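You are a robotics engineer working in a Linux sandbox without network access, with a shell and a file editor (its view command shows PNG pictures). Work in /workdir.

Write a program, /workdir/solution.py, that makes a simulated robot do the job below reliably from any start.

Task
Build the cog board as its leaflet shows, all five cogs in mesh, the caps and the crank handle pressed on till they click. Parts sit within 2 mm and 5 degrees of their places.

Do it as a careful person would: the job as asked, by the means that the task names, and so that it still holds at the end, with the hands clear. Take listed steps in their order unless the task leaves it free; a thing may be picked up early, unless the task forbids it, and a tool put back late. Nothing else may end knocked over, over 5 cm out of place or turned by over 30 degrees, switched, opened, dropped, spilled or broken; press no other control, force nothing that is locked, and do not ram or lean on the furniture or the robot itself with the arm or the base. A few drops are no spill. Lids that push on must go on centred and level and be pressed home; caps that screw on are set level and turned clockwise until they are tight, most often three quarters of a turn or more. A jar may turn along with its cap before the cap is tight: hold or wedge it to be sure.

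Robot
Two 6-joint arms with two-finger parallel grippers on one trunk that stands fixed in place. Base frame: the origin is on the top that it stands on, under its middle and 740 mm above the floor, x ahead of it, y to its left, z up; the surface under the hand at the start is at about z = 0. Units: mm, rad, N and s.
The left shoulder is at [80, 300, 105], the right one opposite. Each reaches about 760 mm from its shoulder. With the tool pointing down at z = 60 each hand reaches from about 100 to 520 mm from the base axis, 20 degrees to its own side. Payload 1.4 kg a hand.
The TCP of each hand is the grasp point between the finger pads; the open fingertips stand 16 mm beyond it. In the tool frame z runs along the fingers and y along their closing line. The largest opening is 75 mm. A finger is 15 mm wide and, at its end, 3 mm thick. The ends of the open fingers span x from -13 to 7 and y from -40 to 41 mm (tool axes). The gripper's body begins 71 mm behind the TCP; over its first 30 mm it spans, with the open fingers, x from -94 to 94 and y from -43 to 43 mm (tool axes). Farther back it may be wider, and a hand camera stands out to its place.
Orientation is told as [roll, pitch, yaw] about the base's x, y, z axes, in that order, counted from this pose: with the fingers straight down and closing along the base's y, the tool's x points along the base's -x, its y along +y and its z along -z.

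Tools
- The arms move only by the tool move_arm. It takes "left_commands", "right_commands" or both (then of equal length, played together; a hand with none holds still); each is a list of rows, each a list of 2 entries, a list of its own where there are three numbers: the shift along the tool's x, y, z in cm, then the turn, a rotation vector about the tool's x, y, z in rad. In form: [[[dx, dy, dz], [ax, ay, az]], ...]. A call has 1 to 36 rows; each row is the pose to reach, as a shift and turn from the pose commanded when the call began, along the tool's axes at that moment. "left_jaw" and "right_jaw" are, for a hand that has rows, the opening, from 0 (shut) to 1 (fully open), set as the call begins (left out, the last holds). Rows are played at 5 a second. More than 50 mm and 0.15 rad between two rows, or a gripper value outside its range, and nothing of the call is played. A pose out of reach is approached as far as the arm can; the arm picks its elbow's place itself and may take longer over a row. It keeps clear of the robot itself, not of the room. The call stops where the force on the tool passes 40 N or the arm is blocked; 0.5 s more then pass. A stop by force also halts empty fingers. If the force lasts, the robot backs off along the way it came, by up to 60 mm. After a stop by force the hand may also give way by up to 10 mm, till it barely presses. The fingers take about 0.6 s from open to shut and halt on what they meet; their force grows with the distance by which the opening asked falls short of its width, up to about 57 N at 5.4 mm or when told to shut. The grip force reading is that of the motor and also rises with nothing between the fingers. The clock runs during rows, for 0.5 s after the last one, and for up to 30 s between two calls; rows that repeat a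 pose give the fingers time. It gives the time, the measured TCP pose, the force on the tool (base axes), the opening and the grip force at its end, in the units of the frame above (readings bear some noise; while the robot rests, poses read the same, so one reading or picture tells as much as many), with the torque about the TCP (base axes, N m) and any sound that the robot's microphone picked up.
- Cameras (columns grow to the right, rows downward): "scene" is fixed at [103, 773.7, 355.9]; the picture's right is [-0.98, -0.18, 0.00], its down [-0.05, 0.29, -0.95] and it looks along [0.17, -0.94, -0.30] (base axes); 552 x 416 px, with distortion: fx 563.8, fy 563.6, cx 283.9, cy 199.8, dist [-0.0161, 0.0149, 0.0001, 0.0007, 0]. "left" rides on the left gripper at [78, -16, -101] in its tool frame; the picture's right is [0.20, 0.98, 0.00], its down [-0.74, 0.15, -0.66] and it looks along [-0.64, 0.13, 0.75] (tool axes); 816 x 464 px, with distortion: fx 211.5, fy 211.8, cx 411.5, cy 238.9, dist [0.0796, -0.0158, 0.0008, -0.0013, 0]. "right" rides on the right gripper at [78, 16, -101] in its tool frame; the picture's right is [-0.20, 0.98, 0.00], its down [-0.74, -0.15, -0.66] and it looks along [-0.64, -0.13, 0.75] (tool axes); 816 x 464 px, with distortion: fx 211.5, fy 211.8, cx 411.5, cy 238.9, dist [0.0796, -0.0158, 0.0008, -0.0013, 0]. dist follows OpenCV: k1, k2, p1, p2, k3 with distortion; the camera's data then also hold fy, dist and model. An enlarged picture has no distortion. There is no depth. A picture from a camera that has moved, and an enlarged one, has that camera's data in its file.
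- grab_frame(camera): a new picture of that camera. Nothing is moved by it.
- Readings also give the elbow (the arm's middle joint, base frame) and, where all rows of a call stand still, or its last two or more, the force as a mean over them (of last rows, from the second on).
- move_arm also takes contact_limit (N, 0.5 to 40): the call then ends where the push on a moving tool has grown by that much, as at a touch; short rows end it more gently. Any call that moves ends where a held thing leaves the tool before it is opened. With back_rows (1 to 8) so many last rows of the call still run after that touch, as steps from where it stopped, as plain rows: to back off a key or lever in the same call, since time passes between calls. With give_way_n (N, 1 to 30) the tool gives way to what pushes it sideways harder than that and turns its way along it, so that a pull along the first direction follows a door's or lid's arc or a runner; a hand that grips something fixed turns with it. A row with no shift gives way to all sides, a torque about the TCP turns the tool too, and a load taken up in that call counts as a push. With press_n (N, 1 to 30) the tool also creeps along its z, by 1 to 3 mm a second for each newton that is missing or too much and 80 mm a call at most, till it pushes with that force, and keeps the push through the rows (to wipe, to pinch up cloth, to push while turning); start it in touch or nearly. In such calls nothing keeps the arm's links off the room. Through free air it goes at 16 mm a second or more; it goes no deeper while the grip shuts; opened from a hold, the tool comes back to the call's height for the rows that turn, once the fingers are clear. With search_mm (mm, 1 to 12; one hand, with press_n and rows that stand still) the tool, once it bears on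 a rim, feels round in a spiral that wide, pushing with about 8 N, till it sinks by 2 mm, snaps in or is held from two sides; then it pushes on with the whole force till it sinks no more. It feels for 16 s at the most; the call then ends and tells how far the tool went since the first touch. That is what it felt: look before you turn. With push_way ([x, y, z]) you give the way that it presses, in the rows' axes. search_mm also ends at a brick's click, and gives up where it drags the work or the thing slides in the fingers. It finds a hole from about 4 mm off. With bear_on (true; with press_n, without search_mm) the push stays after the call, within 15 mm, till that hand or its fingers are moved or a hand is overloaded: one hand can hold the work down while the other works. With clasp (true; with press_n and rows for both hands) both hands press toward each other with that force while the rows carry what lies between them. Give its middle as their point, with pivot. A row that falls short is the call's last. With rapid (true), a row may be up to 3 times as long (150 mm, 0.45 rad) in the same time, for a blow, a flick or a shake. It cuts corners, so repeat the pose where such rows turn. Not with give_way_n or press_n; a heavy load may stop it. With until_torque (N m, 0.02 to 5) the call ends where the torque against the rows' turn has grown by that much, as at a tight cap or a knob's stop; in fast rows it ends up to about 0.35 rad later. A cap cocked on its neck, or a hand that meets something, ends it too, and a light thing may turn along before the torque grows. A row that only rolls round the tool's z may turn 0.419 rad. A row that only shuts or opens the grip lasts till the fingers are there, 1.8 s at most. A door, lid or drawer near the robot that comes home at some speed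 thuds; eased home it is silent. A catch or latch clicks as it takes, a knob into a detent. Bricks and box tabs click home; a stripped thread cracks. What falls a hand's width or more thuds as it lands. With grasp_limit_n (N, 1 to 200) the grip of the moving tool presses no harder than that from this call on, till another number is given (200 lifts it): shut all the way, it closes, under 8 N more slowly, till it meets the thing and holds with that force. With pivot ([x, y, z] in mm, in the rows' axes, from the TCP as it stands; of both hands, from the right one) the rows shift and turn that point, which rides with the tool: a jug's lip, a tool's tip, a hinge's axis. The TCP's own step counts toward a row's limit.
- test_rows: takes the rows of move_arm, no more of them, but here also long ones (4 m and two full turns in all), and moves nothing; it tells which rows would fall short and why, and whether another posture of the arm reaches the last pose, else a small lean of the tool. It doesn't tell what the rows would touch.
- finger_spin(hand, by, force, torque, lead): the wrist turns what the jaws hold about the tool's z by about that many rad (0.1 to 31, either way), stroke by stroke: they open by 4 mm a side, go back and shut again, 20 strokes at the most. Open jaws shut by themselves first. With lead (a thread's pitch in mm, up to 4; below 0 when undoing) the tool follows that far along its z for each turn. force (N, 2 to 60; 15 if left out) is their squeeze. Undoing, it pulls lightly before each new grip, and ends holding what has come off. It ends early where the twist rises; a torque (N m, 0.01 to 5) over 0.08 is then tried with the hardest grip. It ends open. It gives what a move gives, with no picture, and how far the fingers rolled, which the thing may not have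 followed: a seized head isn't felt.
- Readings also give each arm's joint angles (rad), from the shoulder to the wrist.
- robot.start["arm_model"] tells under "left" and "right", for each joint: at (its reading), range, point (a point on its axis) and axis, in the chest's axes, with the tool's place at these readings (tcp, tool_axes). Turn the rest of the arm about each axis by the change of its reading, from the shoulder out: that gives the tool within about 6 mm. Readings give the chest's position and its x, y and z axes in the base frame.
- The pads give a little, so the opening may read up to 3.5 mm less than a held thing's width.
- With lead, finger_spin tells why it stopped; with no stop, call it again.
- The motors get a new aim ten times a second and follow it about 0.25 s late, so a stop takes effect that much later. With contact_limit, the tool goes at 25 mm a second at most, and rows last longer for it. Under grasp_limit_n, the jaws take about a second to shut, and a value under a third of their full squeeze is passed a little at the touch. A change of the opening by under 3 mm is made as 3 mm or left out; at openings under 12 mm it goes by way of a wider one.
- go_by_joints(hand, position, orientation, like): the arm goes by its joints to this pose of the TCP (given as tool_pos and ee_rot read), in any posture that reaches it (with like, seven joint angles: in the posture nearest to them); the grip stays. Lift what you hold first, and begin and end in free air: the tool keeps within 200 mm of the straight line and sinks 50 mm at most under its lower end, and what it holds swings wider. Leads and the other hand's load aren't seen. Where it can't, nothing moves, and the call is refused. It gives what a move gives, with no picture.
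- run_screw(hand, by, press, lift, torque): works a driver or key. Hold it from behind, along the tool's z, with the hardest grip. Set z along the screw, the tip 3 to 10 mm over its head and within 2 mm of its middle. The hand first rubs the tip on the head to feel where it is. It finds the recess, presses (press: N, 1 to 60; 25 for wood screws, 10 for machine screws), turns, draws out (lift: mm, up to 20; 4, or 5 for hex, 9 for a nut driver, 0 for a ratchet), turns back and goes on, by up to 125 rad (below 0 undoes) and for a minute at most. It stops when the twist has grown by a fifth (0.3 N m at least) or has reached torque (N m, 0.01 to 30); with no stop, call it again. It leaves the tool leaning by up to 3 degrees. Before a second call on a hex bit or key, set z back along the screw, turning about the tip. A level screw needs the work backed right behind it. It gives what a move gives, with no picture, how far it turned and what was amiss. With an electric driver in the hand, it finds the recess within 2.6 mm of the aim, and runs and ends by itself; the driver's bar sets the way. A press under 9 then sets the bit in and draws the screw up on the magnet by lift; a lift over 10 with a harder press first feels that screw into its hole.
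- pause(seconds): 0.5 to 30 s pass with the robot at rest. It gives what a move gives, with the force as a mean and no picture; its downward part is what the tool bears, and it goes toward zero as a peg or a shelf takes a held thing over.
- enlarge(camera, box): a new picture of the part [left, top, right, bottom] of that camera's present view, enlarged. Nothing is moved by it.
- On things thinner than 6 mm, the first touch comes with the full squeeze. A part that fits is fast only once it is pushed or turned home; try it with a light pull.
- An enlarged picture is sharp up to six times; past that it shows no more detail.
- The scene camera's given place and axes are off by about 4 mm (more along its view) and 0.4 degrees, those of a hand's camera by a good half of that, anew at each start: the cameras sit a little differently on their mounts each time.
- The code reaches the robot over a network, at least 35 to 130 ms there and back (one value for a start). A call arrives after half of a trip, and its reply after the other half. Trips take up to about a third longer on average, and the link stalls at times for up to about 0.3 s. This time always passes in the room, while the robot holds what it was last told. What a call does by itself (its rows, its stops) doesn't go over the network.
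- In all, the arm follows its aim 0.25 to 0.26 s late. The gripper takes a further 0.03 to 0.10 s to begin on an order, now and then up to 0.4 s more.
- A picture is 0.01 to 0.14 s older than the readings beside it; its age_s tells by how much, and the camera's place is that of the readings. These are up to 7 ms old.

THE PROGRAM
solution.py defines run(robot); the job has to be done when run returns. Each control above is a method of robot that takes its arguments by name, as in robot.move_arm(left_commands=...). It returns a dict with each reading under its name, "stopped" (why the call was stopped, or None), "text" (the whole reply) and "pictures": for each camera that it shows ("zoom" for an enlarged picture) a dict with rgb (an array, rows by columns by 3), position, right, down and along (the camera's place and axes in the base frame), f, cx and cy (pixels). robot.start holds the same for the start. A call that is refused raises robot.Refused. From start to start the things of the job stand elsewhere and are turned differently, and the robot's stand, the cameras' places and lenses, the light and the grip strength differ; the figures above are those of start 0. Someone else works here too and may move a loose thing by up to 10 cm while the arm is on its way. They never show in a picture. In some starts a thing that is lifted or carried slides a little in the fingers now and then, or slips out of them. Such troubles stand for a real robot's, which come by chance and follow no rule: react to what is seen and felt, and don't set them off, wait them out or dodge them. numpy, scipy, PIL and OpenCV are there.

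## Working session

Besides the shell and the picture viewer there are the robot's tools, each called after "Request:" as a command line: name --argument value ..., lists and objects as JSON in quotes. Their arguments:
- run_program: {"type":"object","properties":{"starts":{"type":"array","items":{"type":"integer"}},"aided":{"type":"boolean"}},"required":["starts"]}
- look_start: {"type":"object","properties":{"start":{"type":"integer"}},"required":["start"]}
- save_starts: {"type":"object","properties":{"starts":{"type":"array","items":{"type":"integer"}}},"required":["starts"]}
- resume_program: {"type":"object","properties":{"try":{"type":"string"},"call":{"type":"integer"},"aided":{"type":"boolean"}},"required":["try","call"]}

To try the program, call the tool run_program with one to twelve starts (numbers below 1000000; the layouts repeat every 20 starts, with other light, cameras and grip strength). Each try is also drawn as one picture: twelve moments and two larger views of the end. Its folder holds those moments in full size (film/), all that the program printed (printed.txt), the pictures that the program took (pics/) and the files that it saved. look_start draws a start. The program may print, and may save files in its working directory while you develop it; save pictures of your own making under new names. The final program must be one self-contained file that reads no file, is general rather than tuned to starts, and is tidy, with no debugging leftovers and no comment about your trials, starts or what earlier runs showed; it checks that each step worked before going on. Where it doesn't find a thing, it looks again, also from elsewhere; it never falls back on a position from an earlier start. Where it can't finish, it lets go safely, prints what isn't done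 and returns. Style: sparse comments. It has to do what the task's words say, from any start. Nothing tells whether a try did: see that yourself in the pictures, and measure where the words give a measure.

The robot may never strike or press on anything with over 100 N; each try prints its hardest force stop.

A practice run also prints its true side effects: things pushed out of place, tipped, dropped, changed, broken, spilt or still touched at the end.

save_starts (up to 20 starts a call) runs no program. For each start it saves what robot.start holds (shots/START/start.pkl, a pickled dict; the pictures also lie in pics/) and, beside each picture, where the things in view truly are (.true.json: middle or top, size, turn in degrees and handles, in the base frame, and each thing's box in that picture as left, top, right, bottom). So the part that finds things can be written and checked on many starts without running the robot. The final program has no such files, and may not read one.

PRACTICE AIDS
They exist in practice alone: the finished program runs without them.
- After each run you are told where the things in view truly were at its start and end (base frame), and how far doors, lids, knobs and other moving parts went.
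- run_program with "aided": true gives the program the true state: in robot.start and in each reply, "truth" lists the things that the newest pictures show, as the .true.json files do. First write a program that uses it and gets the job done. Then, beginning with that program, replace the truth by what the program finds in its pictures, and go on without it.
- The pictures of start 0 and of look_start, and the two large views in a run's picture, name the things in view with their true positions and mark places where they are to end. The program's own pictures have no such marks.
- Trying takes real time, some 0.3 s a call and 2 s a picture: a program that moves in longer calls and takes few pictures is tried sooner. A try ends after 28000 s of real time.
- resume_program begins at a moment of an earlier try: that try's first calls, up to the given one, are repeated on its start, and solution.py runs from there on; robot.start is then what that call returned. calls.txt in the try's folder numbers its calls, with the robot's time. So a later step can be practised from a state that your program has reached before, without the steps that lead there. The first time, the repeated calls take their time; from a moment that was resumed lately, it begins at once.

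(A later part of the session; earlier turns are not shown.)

View /workdir/dev/scenes0.png

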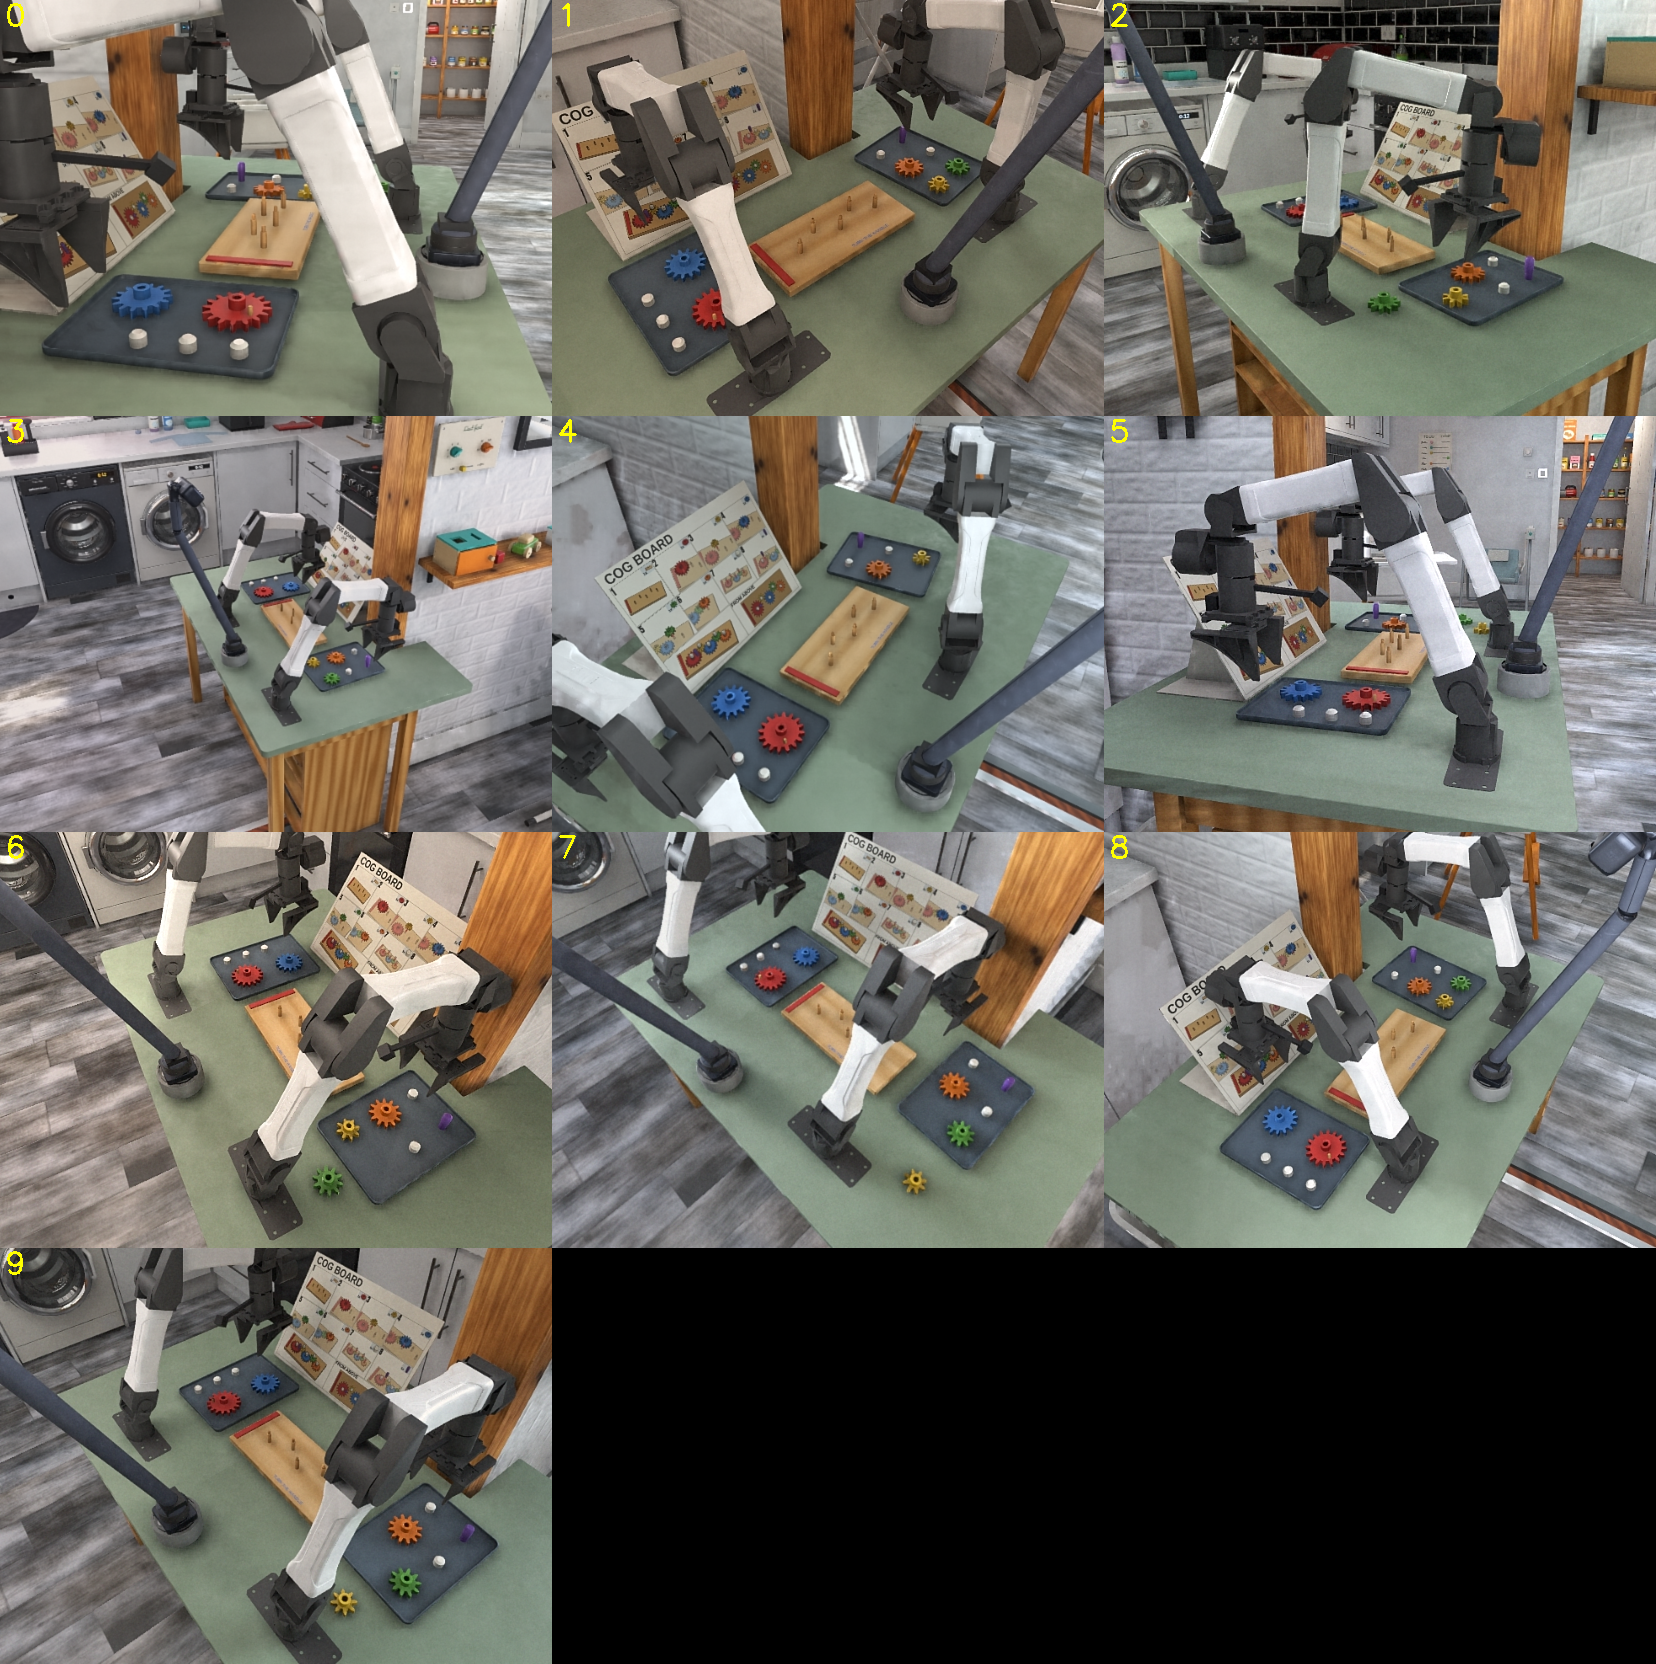

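View /workdir/dev/scenes1.png

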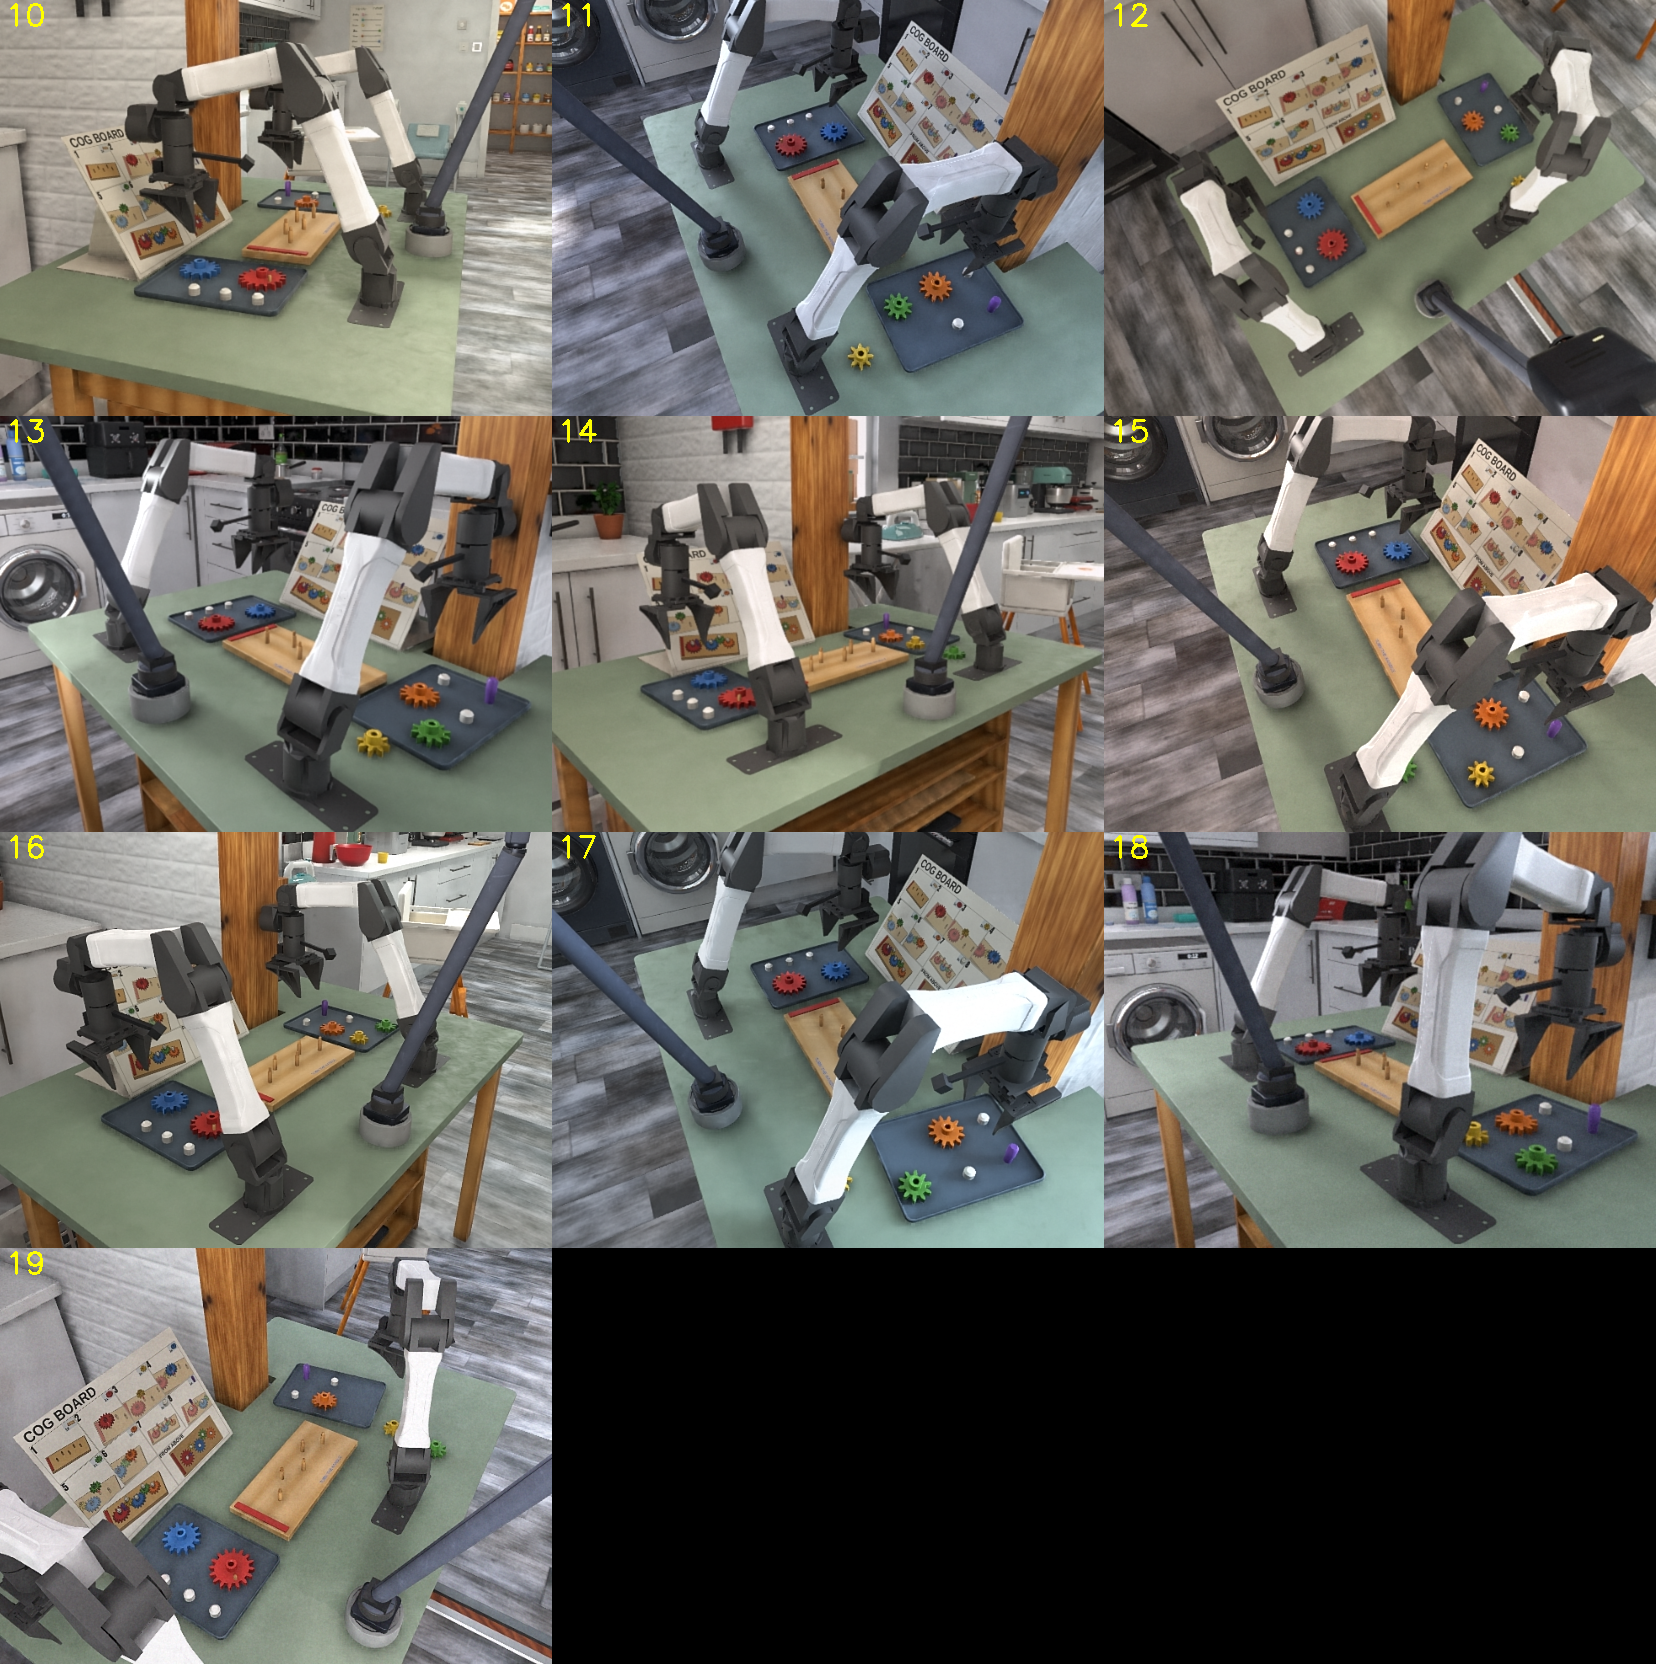

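```bash
cd /workdir; cat > solution.py <<'E'
import numpy as np, pickle
def run(robot):
    print([m for m in dir(robot) if not m.startswith('_')])
    print(robot.start.get('truth'))
    r=robot.enlarge(camera='scene', box=[35,60,260,290])
    print({k:v for k,v in r.items() if k!='pictures'})
    print({c:{a:(b if a!='rgb' else b.shape) for a,b in p.items()} for c,p in r['pictures'].items()})
    robot.enlarge(camera='scene', box=[50,90,160,200])
    robot.enlarge(camera='scene', box=[130,70,240,180])
    robot.enlarge(camera='scene', box=[80,170,190,280])
    robot.enlarge(camera='scene', box=[160,130,260,240])
    robot.enlarge(camera='scene', box=[220,160,365,295])
    robot.enlarge(camera='scene', box=[150,270,270,370])
    robot.enlarge(camera='scene', box=[275,110,390,185])
    r=robot.enlarge(camera='left', box=[300,100,500,300])
    print({c:{a:(b if a!='rgb' else b.shape) for a,b in p.items()} for c,p in r['pictures'].items()})
    r=robot.move_arm(left_commands=[[[0,0,-3],[0,0,0]]])
    print({k:v for k,v in r.items() if k!='pictures'})
    print({c:{a:(b if a!='rgb' else b.shape) for a,b in p.items()} for c,p in r['pictures'].items()})
    r=robot.test_rows(left_commands=[[[0,0,-3],[0,0,0]],[[-40,0,-3],[0,0,0]]])
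    print({k:v for k,v in r.items() if k!='pictures'})
    r=robot.grab_frame(camera='right')
    print({k:v for k,v in r.items() if k!='pictures'})
E
```

```text
(no output)
```

Request:
run_program --starts '[4]' --aided true

```text
start 4: the program ran to its end; ended at 2 s after 12 calls; force stops 0; side effects: none; picture: runs/003_start4/film.png
truly, at the start (base frame, mm): cog board middle [290.0, -230.0, 29.0], turned -90.0 degrees; red cog middle [275.0, 50.0, 17.0], turned 142.0 degrees; yellow cog middle [276.0, -598.0, 17.0], turned 129.0 degrees; blue cog middle [405.0, 45.0, 17.0], turned 68.0 degrees; green cog middle [109.0, -505.0, 13.0], turned 62.0 degrees; orange cog middle [353.0, -494.0, 17.0], turned 4.0 degrees; white peg cap middle [250.0, 137.0, 13.0], turned -90.0 degrees; white peg cap middle [310.0, 137.0, 13.0], turned -90.0 degrees; white peg cap middle [370.0, 137.0, 13.0], turned -90.0 degrees; white peg cap middle [368.0, -583.0, 13.0], turned -80.0 degrees; white peg cap middle [434.0, -476.0, 13.0], turned -80.0 degrees; purple crank handle middle [449.0, -564.0, 27.0], turned -80.0 degrees; small cog tray middle [355.0, -535.0, 6.0], turned -80.0 degrees; big cog tray middle [340.0, 75.0, 6.0], turned -90.0 degrees
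truly, at the end (base frame, mm): cog board middle [290.0, -230.0, 29.0], turned -90.0 degrees; red cog middle [275.0, 50.0, 17.0], turned 142.0 degrees; yellow cog middle [276.0, -598.0, 17.0], turned 129.0 degrees; blue cog middle [405.0, 45.0, 17.0], turned 68.0 degrees; green cog middle [109.0, -505.0, 13.0], turned 62.0 degrees; orange cog middle [353.0, -494.0, 17.0], turned 4.0 degrees; white peg cap middle [250.0, 137.0, 13.0], turned -90.0 degrees; white peg cap middle [310.0, 137.0, 13.0], turned -90.0 degrees; white peg cap middle [370.0, 137.0, 13.0], turned -90.0 degrees; white peg cap middle [368.0, -583.0, 13.0], turned -80.0 degrees; white peg cap middle [434.0, -476.0, 13.0], turned -80.0 degrees; purple crank handle middle [449.0, -564.0, 27.0], turned -80.0 degrees; small cog tray middle [355.0, -535.0, 6.0], turned -80.0 degrees; big cog tray middle [340.0, 75.0, 6.0], turned -90.0 degrees
 'size': [20.0, 20.0, 17.0], 'yaw': -80.0, 'tilt': 0, 'foot_top_z': [4.0, 21.0]}, {'name': 'purple crank handle', 'centre': [449.0, -564.0, 27.0], 'size': [18.0, 18.0, 46.0], 'yaw': -80.0, 'tilt': 0, 'foot_top_z': [4.0, 50.0]}, {'name': 'small cog tray', 'centre': [355.0, -535.0, 6.0], 'size': [200.0, 270.0, 12.0], 'yaw': -80.0, 'tilt': 0, 'foot_top_z': [0.0, 12.0]}, {'name': 'big cog tray', 'centre': [340.0, 75.0, 6.0], 'size': [200.0, 270.0, 12.0], 'yaw': -90.0, 'tilt': 0, 'foot_top_z': [0.0, 12.0]}]}
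{'stopped': None, 'text': 'taken', 'taken': '', 'truth': [{'name': 'cog board', 'centre': [290.0, -230.0, 29.0], 'size': [330.0, 150.0, 58.0], 'yaw': -90.0, 'tilt': 0, 'foot_top_z': [0.0, 58.0]}, {'name': 'red cog', 'centre': [275.0, 50.0, 17.0], 'size': [89.0, 89.0, 26.0], 'yaw': 142.0, 'tilt': 0, 'foot_top_z': [4.0, 30.0]}, {'name': 'yellow cog', 'centre': [276.0, -598.0, 17.0], 'size': [49.0, 49.0, 26.0], 'yaw': 129.0, 'tilt': 0, 'foot_top_z': [4.0, 30.0]}, {'name': 'blue cog', 'centre': [405.0, 45.0, 17.0], 'size': [79.0, 78.0, 26.0], 'yaw': 68.0, 'tilt': 0, 'foot_top_z': [4.0, 30.0]}, {'name': 'green cog', 'centre': [109.0, -505.0, 13.0], 'size': [59.0, 57.0, 26.0], 'yaw': 62.0, 'tilt': 0, 'foot_top_z': [0.0, 26.0]}, {'name': 'orange cog', 'centre': [353.0, -494.0, 17.0], 'size': [69.0, 69.0, 26.0], 'yaw': 4.0, 'tilt': 0, 'foot_top_z': [4.0, 30.0]}, {'name': 'white peg cap', 'centre': [250.0, 137.0, 13.0], 'size': [20.0, 20.0, 17.0], 'yaw': -90.0, 'tilt': 0, 'foot_top_z': [4.0, 21.0]}, {'name': 'white peg cap', 'centre': [310.0, 137.0, 13.0], 'size': [20.0, 20.0, 17.0], 'yaw': -90.0, 'tilt': 0, 'foot_top_z': [4.0, 21.0]}, {'name': 'white peg cap', 'centre': [370.0, 137.0, 13.0], 'size': [20.0, 20.0, 17.0], 'yaw': -90.0, 'tilt': 0, 'foot_top_z': [4.0, 21.0]}, {'name': 'white peg cap', 'centre': [368.0, -583.0, 13.0], 'size': [20.0, 20.0, 17.0], 'yaw': -80.0, 'tilt': 0, 'foot_top_z': [4.0, 21.0]}, {'name': 'white peg cap', 'centre': [434.0, -476.0, 13.0], 'size': [20.0, 20.0, 17.0], 'yaw': -80.0, 'tilt': 0, 'foot_top_z': [4.0, 21.0]}, {'name': 'purple crank handle', 'centre': [449.0, -564.0, 27.0], 'size': [18.0, 18.0, 46.0], 'yaw': -80.0, 'tilt': 0, 'foot_top_z': [4.0, 50.0]}, {'name': 'small cog tray', 'centre': [355.0, -535.0, 6.0], 'size': [200.0, 270.0, 12.0], 'yaw':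 -80.0, 'tilt': 0, 'foot_top_z': [0.0, 12.0]}, {'name': 'big cog tray', 'centre': [340.0, 75.0, 6.0], 'size': [200.0, 270.0, 12.0], 'yaw': -90.0, 'tilt': 0, 'foot_top_z': [0.0, 12.0]}]}
```

```bash
cd /workdir/runs/003_start4; ls -R . | head -60; cat calls.txt; python3 - <<'E'
import re
t=open('printed.txt').read()
t=re.sub(r"'truth': \[.*\]\}\]","TRUTH",t)
t=re.sub(r"\[\{'name.*\]\}\]","TRUTH",t)
print(t)
E
```

```text
.:
calls.txt
film
film.png
pics
printed.txt
solution.py

./film:
00_0s.png
01_0s.png
02_0s.png
03_0s.png
04_0s.png
05_0s.png
06_2s.png
07_2s.png
08_2s.png
09_2s.png
10_2s.png
11_2s.png

./pics:
000_left.json
000_left.png
000_right.json
000_right.png
000_scene.json
000_scene.png
001_zoom.json
001_zoom.png
002_zoom.json
002_zoom.png
003_zoom.json
003_zoom.png
004_zoom.json
004_zoom.png
005_zoom.json
005_zoom.png
006_zoom.json
006_zoom.png
007_zoom.json
007_zoom.png
008_zoom.json
008_zoom.png
009_zoom.json
009_zoom.png
012_right.json
012_right.png
1 0.1 s enlarge
2 0.2 s enlarge
3 0.2 s enlarge
4 0.3 s enlarge
5 0.4 s enlarge
6 0.5 s enlarge
7 0.6 s enlarge
8 0.7 s enlarge
9 0.8 s enlarge
10 1.6 s move_arm
11 1.7 s test_rows
12 1.7 s grab_frame
['Refused', 'start']
TRUTH
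{'stopped': None, 'text': '1.80 times; it has an f, cx and cy of its own', '1.80 times; it has an f, cx and cy of its own': '', TRUTH}
{'zoom': {'position': array([-84.9, 441.1, 828.7]), 'right': array([-0.851 , -0.5252,  0.    ]), 'down': array([-0.3647,  0.5909, -0.7196]), 'along': array([ 0.378 , -0.6124, -0.6944]), 'f': 886.4, 'cx': 523.3, 'cy': 253.5, 'age_s': 0.019, 'rgb': (417, 552, 3)}}
{'zoom': {'position': array([319.1, 279. , 215.1]), 'right': array([-0.2059,  0.9785, -0.0077]), 'down': array([0.7454, 0.162 , 0.6467]), 'along': array([ 0.634 ,  0.1274, -0.7628]), 'f': 496.9, 'cx': 433.2, 'cy': 316.6, 'age_s': 0.04, 'rgb': (459, 816, 3)}}
{'stopped': None, 'text': "time_s: 1.6\nleft_tool_pos: [400.6, 295.0, 143.2]\nleft_ee_rot: [-0.012, -0.014, 0.003]\nleft_ft_force: [-1.0, -0.5, -1.3]\nleft_moment: [0.02, 0.02, -0.01]\nleft_width: 75.1\nleft_grasp_force: 0.1\nleft_joint angles: [0.007, 0.44, 0.0, 1.213, 1.477, 1.559, 0.012]\nleft_elbow: [191.8, 299.1, 344.2]\nright_tool_pos: [189.2, -629.1, 117.3]\nright_ee_rot: [-0.003, 0.007, -0.016]\nright_ft_force: [0.0, -0.1, 0.4]\nright_moment: [-0.01, -0.02, 0.01]\nright_width: 75.1\nright_grasp_force: 0.2\nright_joint angles: [-1.084, 0.391, 0.0, 1.388, 1.363, 1.58, -1.068]\nright_elbow: [115.8, -405.9, 349.0]\nleft joints allow a turn about the tool's z of: [2.094, -2.094]\nchest position: [-0.1, 0.0, 105.0]\nchest axes: [[1.0, 0.0, 0.0], [0.0, 1.0, 0.0], [0.0, 0.0, 1.0]]", 'time_s': 1.6, 'left_tool_pos': [400.6, 295.0, 143.2], 'left_ee_rot': [-0.012, -0.014, 0.003], 'left_ft_force': [-1.0, -0.5, -1.3], 'left_moment': [0.02, 0.02, -0.01], 'left_width': 75.1, 'left_grasp_force': 0.1, 'left_joint angles': [0.007, 0.44, 0.0, 1.213, 1.477, 1.559, 0.012], 'left_elbow': [191.8, 299.1, 344.2], 'right_tool_pos': [189.2, -629.1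, 117.3], 'right_ee_rot': [-0.003, 0.007, -0.016], 'right_ft_force': [0.0, -0.1, 0.4], 'right_moment': [-0.01, -0.02, 0.01], 'right_width': 75.1, 'right_grasp_force': 0.2, 'right_joint angles': [-1.084, 0.391, 0.0, 1.388, 1.363, 1.58, -1.068], 'right_elbow': [115.8, -405.9, 349.0], "left joints allow a turn about the tool's z of": [2.094, -2.094], 'chest position': [-0.1, 0.0, 105.0], 'chest axes': [[1.0, 0.0, 0.0], [0.0, 1.0, 0.0], [0.0, 0.0, 1.0]], TRUTH}
{}
{'stopped': None, 'text': 'left hand would fall short: row 1, 2 (row 1: joint 4 at its end (1 is at the shoulder); short by 22.0 mm and 0.0 rad; no clear posture reaches the last pose from here)', 'left hand would fall short': 'row 1, 2 (row 1: joint 4 at its end (1 is at the shoulder); short by 22.0 mm and 0.0 rad; no clear posture reaches the last pose from here)', TRUTH}
{'stopped': None, 'text': 'taken', 'taken': '', TRUTH}
```

```bash
cd /workdir; cat > dev/mont.py <<'E'
import sys, cv2, numpy as np
def mont(files,out,cols=3,w=None,label=True):
    ims=[cv2.imread(f) if isinstance(f,str) else f for f in files]
    if w: ims=[cv2.resize(i,(w,int(i.shape[0]*w/i.shape[1])),interpolation=cv2.INTER_AREA if w<i.shape[1] else cv2.INTER_CUBIC) for i in ims]
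    H=max(i.shape[0] for i in ims); W=max(i.shape[1] for i in ims)
    rows=(len(ims)+cols-1)//cols
    o=np.zeros((rows*H,cols*W,3),np.uint8)
    for k,i in enumerate(ims):
        i=i.copy()
        if label and isinstance(files[k],str): cv2.putText(i,files[k].split('/')[-1][:-4],(3,14),0,.5,(0,255,255),1)
        o[k//cols*H:k//cols*H+i.shape[0],k%cols*W:k%cols*W+i.shape[1]]=i
    cv2.imwrite(out,o)
if __name__=='__main__':
    mont(sys.argv[4:],sys.argv[1],int(sys.argv[2]),int(sys.argv[3]) or None)
E
python3 dev/mont.py dev/m.png 3 0 runs/003_start4/pics/00[1-8]_zoom.png
```

```text
(no output)
```

View /workdir/dev/m.png

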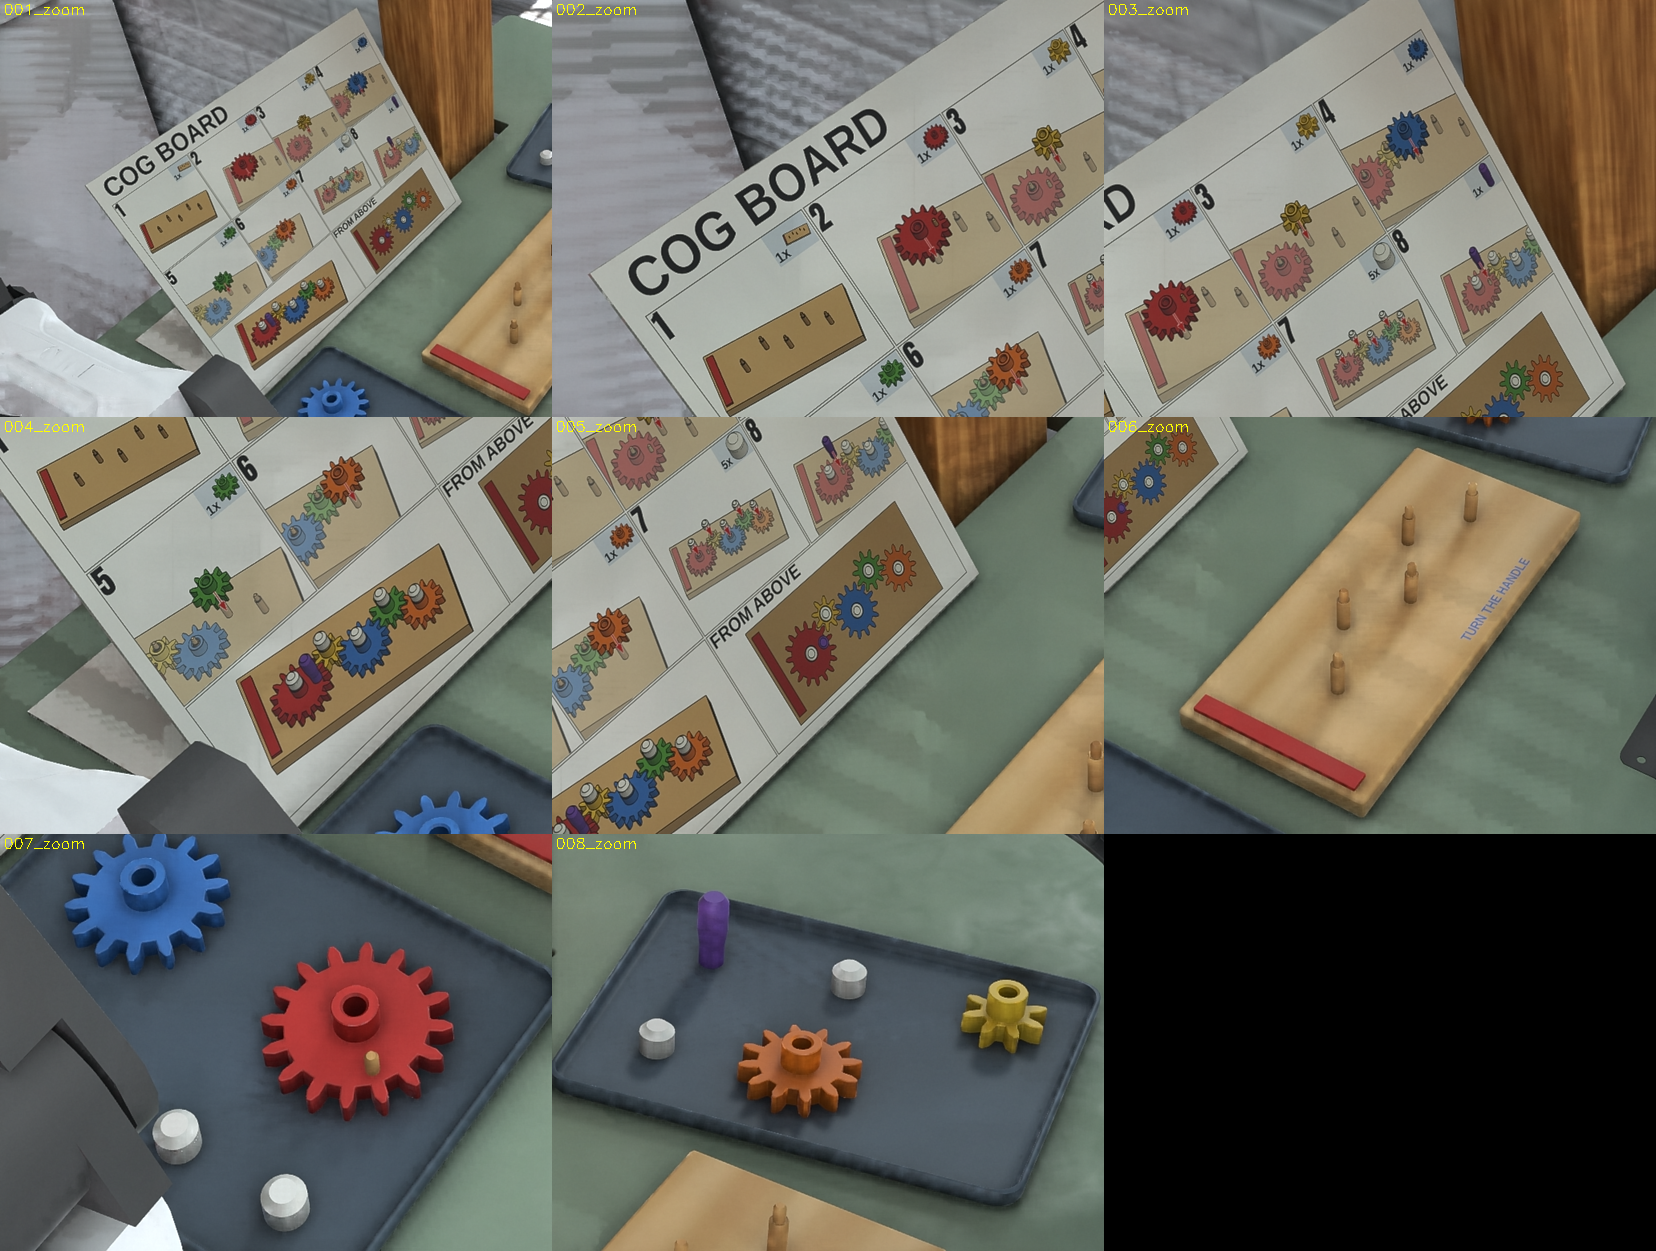

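```bash
cd /workdir; cat > dev/kin.py <<'E'
import numpy as np, cv2, pickle, json
from scipy.spatial.transform import Rotation as Rot
R0=np.diag([-1.,1,-1])
J=[0,1,3,4,5,6]
def rv(v): return cv2.Rodrigues(np.asarray(v,float))[0]
def logr(R): return Rot.from_matrix(R).as_rotvec()
def pose(R,p):
    T=np.eye(4); T[:3,:3]=R; T[:3,3]=p; return T
def inv(T): return pose(T[:3,:3].T,-T[:3,:3].T@T[:3,3])
def rpy(r): return Rot.from_euler('xyz',r).as_matrix()@R0
def to_rpy(R): return Rot.from_matrix(R@R0).as_euler('xyz')
class Kin:
    def __init__(s,start,side):
        m=start['arm_model'][side]
        s.q0=np.array(m['at'])[J]; s.lim=np.array(m['range'])[J]
        s.pt=np.array(m['point'])[J]+[0,0,105.]
        s.ax=np.array(m['axis'])[J]; s.ax/=np.linalg.norm(s.ax,axis=1)[:,None]
        s.T0=pose(Rot.from_matrix(np.array(m['tool_axes']).T).as_matrix(),np.array(m['tcp'])+[0,0,105.])
    def fk(s,q,jac=False):
        T=np.eye(4); A=[];P=[]
        for i in range(6):
            A.append(T[:3,:3]@s.ax[i]); P.append(T[:3,:3]@s.pt[i]+T[:3,3])
            R=rv(s.ax[i]*(q[i]-s.q0[i])); T=T@pose(R,s.pt[i]-R@s.pt[i])
        T=T@s.T0
        if not jac: return T
        A=np.array(A);P=np.array(P)
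        return T,np.vstack([np.cross(A,T[:3,3]-P).T,A.T])
    def ik(s,T,q):
        q=np.array(q,float)
        for _ in range(60):
            F,Jm=s.fk(q,True)
            e=np.r_[T[:3,3]-F[:3,3],200*logr(T[:3,:3]@F[:3,:3].T)]
            if np.abs(e).max()<1e-3: return q
            Jm[3:]*=200
            d=np.linalg.solve(Jm.T@Jm+4*np.eye(6),Jm.T@e)
            q+=d*min(1,.4/np.abs(d).max())
        return None
class Arm:
    def __init__(s,robot,side):
        s.r=robot; s.side=side; s.k=Kin(robot.start,side); s.read(robot.start); s.cmd=s.T.copy()
    def read(s,r):
        g=lambda k:np.array(r[s.side+'_'+k])
        s.T=pose(rpy(g('ee_rot')),g('tool_pos')); s.q=g('joint angles')[J]; s.F=g('ft_force'); s.w=float(g('width')); s.last=r
    def rows(s,Ts):
        out=[]
        for T in Ts:
            D=inv(s.cmd)@T; out.append([(D[:3,3]/10).tolist(),logr(D[:3,:3]).tolist()])
        return out
    def play(s,Ts,jaw=None,**kw):
        kw[s.side+'_commands']=s.rows(Ts)
        if jaw is not None: kw[s.side+'_jaw']=jaw
        r=s.r.move_arm(**kw); s.cmd=Ts[-1].copy(); s.read(r); return r
    def line(s,T,step=25,rstep=.12,hold=0,**kw):
        d=T[:3,3]-s.cmd[:3,3]; w=logr(T[:3,:3]@s.cmd[:3,:3].T)
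        n=int(max(1,np.ceil(np.linalg.norm(d)/step),np.ceil(np.linalg.norm(w)/rstep)))
        Ts=[pose(rv(w*i/n)@s.cmd[:3,:3],s.cmd[:3,3]+d*i/n) for i in range(1,n+1)]+[T]*hold
        for i in range(0,len(Ts),36): r=s.play(Ts[i:i+36],**kw)
        return r
    def goto(s,T):
        r=s.r.go_by_joints(hand=s.side,position=T[:3,3].tolist(),orientation=to_rpy(T[:3,:3]).tolist()); s.cmd=T.copy(); s.read(r); return r
def down(p,yaw=0,tilt=0,roll=0): return pose(rv([0,0,yaw])@rv([0,-tilt,0])@rv([roll,0,0])@R0,p)
E
cat > dev/e1.py <<'E'
def run(robot):
    np.set_printoptions(precision=3,suppress=True,linewidth=200)
    log=[]
    for side,y in (('left',120),('right',-200)):
        a=Arm(robot,side)
        T=down([280,y,110],-.6 if side=='left' else .4)
        r=a.goto(T); print(r['text'][:300])
        qc=a.k.ik(T,a.q)
        seq=list(np.arange(0,1.01,.125))+list(np.arange(.875,-1.01,-.125))+list(np.arange(-.875,.01,.125))
        amp=np.array([.04,.04,-.04,.08,.08,.08])
        for u in seq:
            q=qc+amp*u
            r=a.play([a.k.fk(q)])
            log.append((side,q,a.q,a.T,a.F,r['time_s']))
            print(side,'%.3f'%u,(a.q-q)*1000,a.T[:3,3]-a.cmd[:3,3],a.F, a.k.fk(a.q)[:3,3]-a.T[:3,3])
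        for k in range(3):
            r=robot.pause(seconds=2); a.read(r); print('pause',(a.q-q)*1000,a.F)
    pickle.dump(log,open('log.pkl','wb'))
E
cat dev/kin.py dev/e1.py > solution.py
```

```text
(no output)
```

Request:
run_program --starts '[0]'

```text
start 0: the program ran to its end; ended at 71 s after 74 calls; force stops 0; side effects: none; picture: runs/004_start0/film.png
truly, at the start (base frame, mm): cog board middle [290.0, -130.0, 29.0], turned -90.0 degrees; red cog middle [275.0, 150.0, 17.0], turned 142.0 degrees; yellow cog middle [255.0, -380.0, 17.0], turned -154.0 degrees; blue cog middle [405.0, 145.0, 17.0], turned 68.0 degrees; green cog middle [99.0, -438.0, 13.0], turned -166.0 degrees; orange cog middle [345.0, -390.0, 17.0], turned -6.0 degrees; white peg cap middle [250.0, 237.0, 13.0], turned -90.0 degrees; white peg cap middle [310.0, 237.0, 13.0], turned -90.0 degrees; white peg cap middle [370.0, 237.0, 13.0], turned -90.0 degrees; white peg cap middle [345.0, -480.0, 13.0], turned -90.0 degrees; white peg cap middle [428.0, -385.0, 13.0], turned -90.0 degrees; purple crank handle middle [428.0, -475.0, 27.0], turned -90.0 degrees; big cog tray middle [340.0, 175.0, 6.0], turned -90.0 degrees; small cog tray middle [340.0, -430.0, 6.0], turned -90.0 degrees; cog board leaflet middle [598.0, -23.0, 133.0], turned -90.0 degrees
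truly, at the end (base frame, mm): cog board middle [290.0, -130.0, 29.0], turned -90.0 degrees; red cog middle [275.0, 150.0, 17.0], turned 142.0 degrees; yellow cog middle [255.0, -380.0, 17.0], turned -154.0 degrees; blue cog middle [405.0, 145.0, 17.0], turned 68.0 degrees; orange cog middle [345.0, -390.0, 17.0], turned -6.0 degrees; white peg cap middle [250.0, 237.0, 13.0], turned -90.0 degrees; white peg cap middle [310.0, 237.0, 13.0], turned -90.0 degrees; white peg cap middle [370.0, 237.0, 13.0], turned -90.0 degrees; white peg cap middle [345.0, -480.0, 13.0], turned -90.0 degrees; white peg cap middle [428.0, -385.0, 13.0], turned -90.0 degrees; purple crank handle middle [428.0, -475.0, 27.0], turned -90.0 degrees; big cog tray middle [340.0, 175.0, 6.0], turned -90.0 degrees; small cog tray middle [340.0, -430.0, 6.0], turned -90.0 degrees; cog board leaflet middle [598.0, -23.0, 133.0], turned -90.0 degrees
15.656 -10.429  10.231   9.202   6.56 ] [ 0.522  0.02  -0.569] [2.5 1.1 0.6] [-0.24   0.217 -0.245]
right 0.125 [ 10.582  18.656 -15.429  15.231  14.202  14.56 ] [ 0.07   0.858 -0.372] [3.  1.5 0.4] [0.012 0.09  0.129]
right 0.000 [  8.582  18.656 -11.429  13.231  12.202  12.56 ] [ 0.   0.4 -0.8] [2.2 1.2 1.2] [-0.352  0.095 -0.382]
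right -0.125 [  6.582  19.656 -16.429  16.231  12.202  10.56 ] [ 0.412  0.046 -0.553] [2.4 1.4 0.2] [-0.021  0.167  0.279]
right -0.250 [  4.582  14.656 -13.429  15.231  11.202   7.56 ] [-0.092 -0.304  0.269] [1.4 1.1 1.2] [ 0.14  -0.127 -0.121]
right -0.375 [  2.582  19.656 -14.429  13.231   9.202   5.56 ] [ 0.586 -0.549 -0.835] [2.  2.  0.4] [ 0.245  0.198 -0.04 ]
right -0.500 [  7.582  20.656 -17.429  18.231  14.202  12.56 ] [ 0.048  0.012 -0.464] [2.7 1.4 2.2] [0.082 0.107 0.155]
right -0.625 [  9.582  15.656 -12.429  14.231  11.202  10.56 ] [-0.006  0.478 -0.419] [2.3 1.1 0.8] [-0.576  0.328  0.001]
right -0.750 [  8.582  20.656 -13.429  15.231   9.202   9.56 ] [-0.576  0.75  -1.299] [1.7 1.1 0.9] [-0.004  0.114 -0.027]
right -0.875 [  6.582  14.656 -10.429  13.231   9.202   9.56 ] [-0.361  0.328 -0.806] [ 2.1 -0.1  0.7] [-0.318 -0.033  0.097]
right -1.000 [  8.582  19.656 -15.429  14.231  12.202   8.56 ] [ 0.14   0.512 -0.939] [1.7 0.6 1.3] [0.165 0.154 0.157]
right -0.875 [  3.582  14.656 -10.429   4.231   2.202  -1.44 ] [ 1.239  1.328 -1.106] [2.1 0.3 1.1] [ 0.165 -0.246  0.157]
right -0.750 [ 0.582  9.656 -5.429 -5.769 -7.798 -9.44 ] [ 2.324  1.95  -1.199] [ 1.5  0.  -0.1] [-0.081  0.09   0.062]
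right -0.625 [ -3.418   4.656  -0.429 -11.769  -9.798  -5.44 ] [ 2.594  1.478 -1.119] [ 0.5 -0.3  0. ] [-0.028  0.178 -0.152]
right -0.500 [ -4.418  -0.344   4.571 -14.769 -10.798  -8.44 ] [ 2.348  1.112 -1.264] [0.3 0.  0.4] [-0.253  0.134 -0.09 ]
right -0.375 [ -4.418  -5.344   8.571  -9.769 -13.798  -9.44 ] [-0.114  0.551 -0.935] [-1.9 -1.2 -0.5] [-0.073  0.234 -0.   ]
right -0.250 [ -4.418 -10.344  13.571 -10.769  -9.798  -9.44 ] [-0.792 -0.304 -1.031] [-1.9 -1.2 -0.5] [-0.136  0.051  0.064]
right -0.125 [ -7.418 -15.344  18.571 -15.769 -10.798 -10.44 ] [-0.988 -0.854 -1.153] [-0.8 -1.3 -1.2] [0.194 0.003 0.027]
right 0.000 [ -1.418  -9.344  14.571 -11.769  -8.798  -5.44 ] [-1.4  0.3 -1.8] [-2.4 -1.  -1. ] [0.133 0.098 0.335]
pause [-1.418 -9.344 14.571 -9.769 -6.798 -3.44 ] [-1.5 -1.2 -1.7]
pause [-1.418 -8.344 12.571 -9.769 -6.798 -3.44 ] [-1.6 -1.3 -0.7]
pause [-0.418 -8.344 12.571 -9.769 -6.798 -3.44 ] [-2.  -1.7 -2. ]
```

```bash
cd /workdir; head -42 runs/004_start0/printed.txt | cut -c1-125; ls runs/004_start0
```

```text
time_s: 1.2
left_tool_pos: [278.8, 119.5, 109.3]
left_ee_rot: [-0.009, 0.017, -0.613]
left_ft_force: [1.0, -1.7, 0.7]
left_moment: [-0.01, 0.05, 0.0]
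left_width: 75.0
left_grasp_force: 0.0
left_joint angles: [0.675, 0.229, 0.0, 1.635, 1.295, 1.562, 0.063]
left_elbow: [122.1, 250.1, 362.1]
right_tool
left 0.000 [  2.629  14.423 -11.524   9.585  -4.886 -11.355] [-0.3 -1.5 -1.1] [ 2.6 -2.   1.5] [0.133 0.272 0.115]
left 0.125 [ -0.371   9.423  -4.524  -0.415  -6.886 -12.355] [ 0.571 -1.432 -1.438] [ 2.5 -0.5  0.9] [ 0.084  0.262 -0.119]
left 0.250 [ -3.371   4.423   0.476  -8.415 -12.886 -12.355] [ 1.225 -1.664 -1.702] [0.7 0.  0. ] [-0.181 -0.02   0.064]
left 0.375 [ -3.371  -0.577   5.476 -10.415  -8.886 -13.355] [ 0.862 -0.598 -1.689] [-0.5  0.9  0.2] [-0.017 -0.025  0.228]
left 0.500 [ -3.371  -5.577  10.476 -11.415  -8.886 -15.355] [ 0.381 -0.132 -1.401] [-0.5  1.1 -1.3] [-0.31   0.249  0.177]
left 0.625 [ -6.371  -9.577  15.476  -9.415 -11.886 -12.355] [-0.817  1.535 -0.737] [-2.1  1.  -0.8] [-0.336 -0.138 -0.355]
left 0.750 [ -6.371 -14.577  15.476 -10.415 -10.886 -10.355] [-0.833  1.002  0.203] [-2.3  2.5 -0.9] [-0.108  0.323 -0.076]
left 0.875 [ -9.371 -13.577  18.476 -15.415 -12.886 -15.355] [-0.467  1.97  -1.081] [-1.6  1.7 -1.5] [ 0.282 -0.352  0.076]
left 1.000 [ -7.371 -13.577  14.476 -14.415  -9.886 -11.355] [-0.219  0.74  -0.289] [-1.9  1.7 -0.9] [0.482 0.195 0.099]
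left 0.875 [-4.371 -8.577  9.476 -1.415  0.114 -1.355] [-1.267  2.07   0.319] [-1.4  1.5 -0.3] [ 0.49   0.282 -0.022]
left 0.750 [ 0.629 -3.577  4.476  6.585  8.114  8.645] [-1.633  2.502  0.503] [-0.4  1.2 -0.2] [ 0.135 -0.178 -0.052]
left 0.625 [ 2.629 -0.577 -0.524  8.585 13.114 13.645] [-0.917  2.035  0.263] [ 0.  -0.6 -0.2] [ 0.075 -0.204  0.484]
left 0.500 [ 3.629  4.423 -5.524  9.585  9.114 12.645] [-1.119  0.068  0.199] [ 0.8 -1.3  1.7] [0.475 0.405 0.258]
left 0.375 [ 8.629  9.423 -4.524  5.585 10.114 14.645] [-0.638 -0.998 -1.289] [ 0.7 -1.7  1.5] [-0.297 -0.021  0.01 ]
left 0.250 [ 6.629 14.423 -9.524  8.585 11.114 13.645] [-0.275 -1.064 -1.602] [ 1.8 -1.5  1.2] [0.25  0.283 0.152]
left 0.125 [  8.629  19.423 -11.524  11.585  12.114  13.645] [-0.829 -0.832 -2.238] [ 2.  -1.9  0. ] [ 0.386 -0.132  0.004]
left 0.000 [  4.629  22.423 -12.524  14.585   7.114  11.645] [-0.4 -0.6 -2.5] [ 2.4 -2.4  0.1] [-0.166  0.23  -0.194]
left -0.125 [  4.629  22.423 -10.524  12.585  10.114  10.645] [ 0.313 -0.17  -2.986] [ 1.5 -2.7  1. ] [-0.58   0.248 -0.254]
left -0.250 [ 5.629 18.423 -8.524 11.585 13.114 13.645] [-0.291  0.058 -2.398] [ 2.2 -2.   0.8] [-0.155  0.255 -0.286]
left -0.375 [  5.629  18.423 -10.524  14.585   7.114  14.645] [-1.01  -0.216 -2.034] [ 1.7 -1.   1.4] [-0.26  -0.16  -0.106]
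left -0.500 [  6.629  16.423 -10.524  14.585  10.114  14.645] [-1.145 -0.094 -1.695] [ 1.8 -2.3  0.8] [-0.02  -0.111  0.037]
left -0.625 [  6.629  19.423 -11.524  12.585  11.114  17.645] [-0.295 -0.974 -2.182] [ 2.  -2.7  1.2] [-0.269  0.336 -0.179]
left -0.750 [  6.629  21.423 -11.524   8.585  13.114  11.645] [ 0.241 -0.859 -2.994] [ 2.3 -0.9  1.8] [ 0.31   0.11  -0.108]
left -0.875 [  6.629  24.423 -14.524  14.585   7.114  11.645] [-0.338 -1.147 -2.532] [ 1.1 -1.3  0.4] [-0.262  0.014 -0.499]
left -1.000 [  6.629  22.423 -14.524  15.585   8.114  12.645] [-0.932 -0.84  -2.196] [ 1.3 -2.2  0.7] [ 0.2   -0.051 -0.299]
left -0.875 [ 1.629 17.423 -9.524  5.585 -1.886  2.645] [ 0.462 -1.347 -2.232] [ 0.9 -1.4  0. ] [-0.1   -0.051 -0.199]
left -0.750 [-0.371 12.423 -4.524 -4.415 -7.886 -7.355] [ 1.141 -1.959 -2.194] [0.  0.3 0.2] [ 0.144 -0.104 -0.247]
left -0.625 [ -3.371   7.423   0.476  -8.415  -7.886 -14.355] [ 1.505 -1.074 -2.282] [-0.3 -0.3 -1.2] [ 0.239  0.132 -0.059]
left -0.500 [ -6.371   2.423   5.476  -6.415 -12.886 -11.355] [ 0.555  0.106 -1.695] [ 0.6  1.1 -0.4] [-0.276 -0.07  -0.277]
left -0.375 [ -5.371  -2.577  10.476 -13.415 -11.886 -11.355] [ 0.39  -0.516 -1.834] [-1.   0.4 -1.2] [ 0.108  0.22  -0.149]
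left -0.250 [ -8.371  -7.577  12.476  -7.415 -11.886 -14.355] [-0.191  1.358 -0.598] [-2.   2.3 -0.6] [-0.271  0.325 -0.278]
left -0.125 [ -6.371 -12.577  15.476 -12.415 -12.886 -13.355] [-0.487  0.83  -0.686] [-1.1  1.9 -1. ] [-0.139 -0.009  0.298]
calls.txt
film
film.png
log.pkl
pics
printed.txt
solution.py
```

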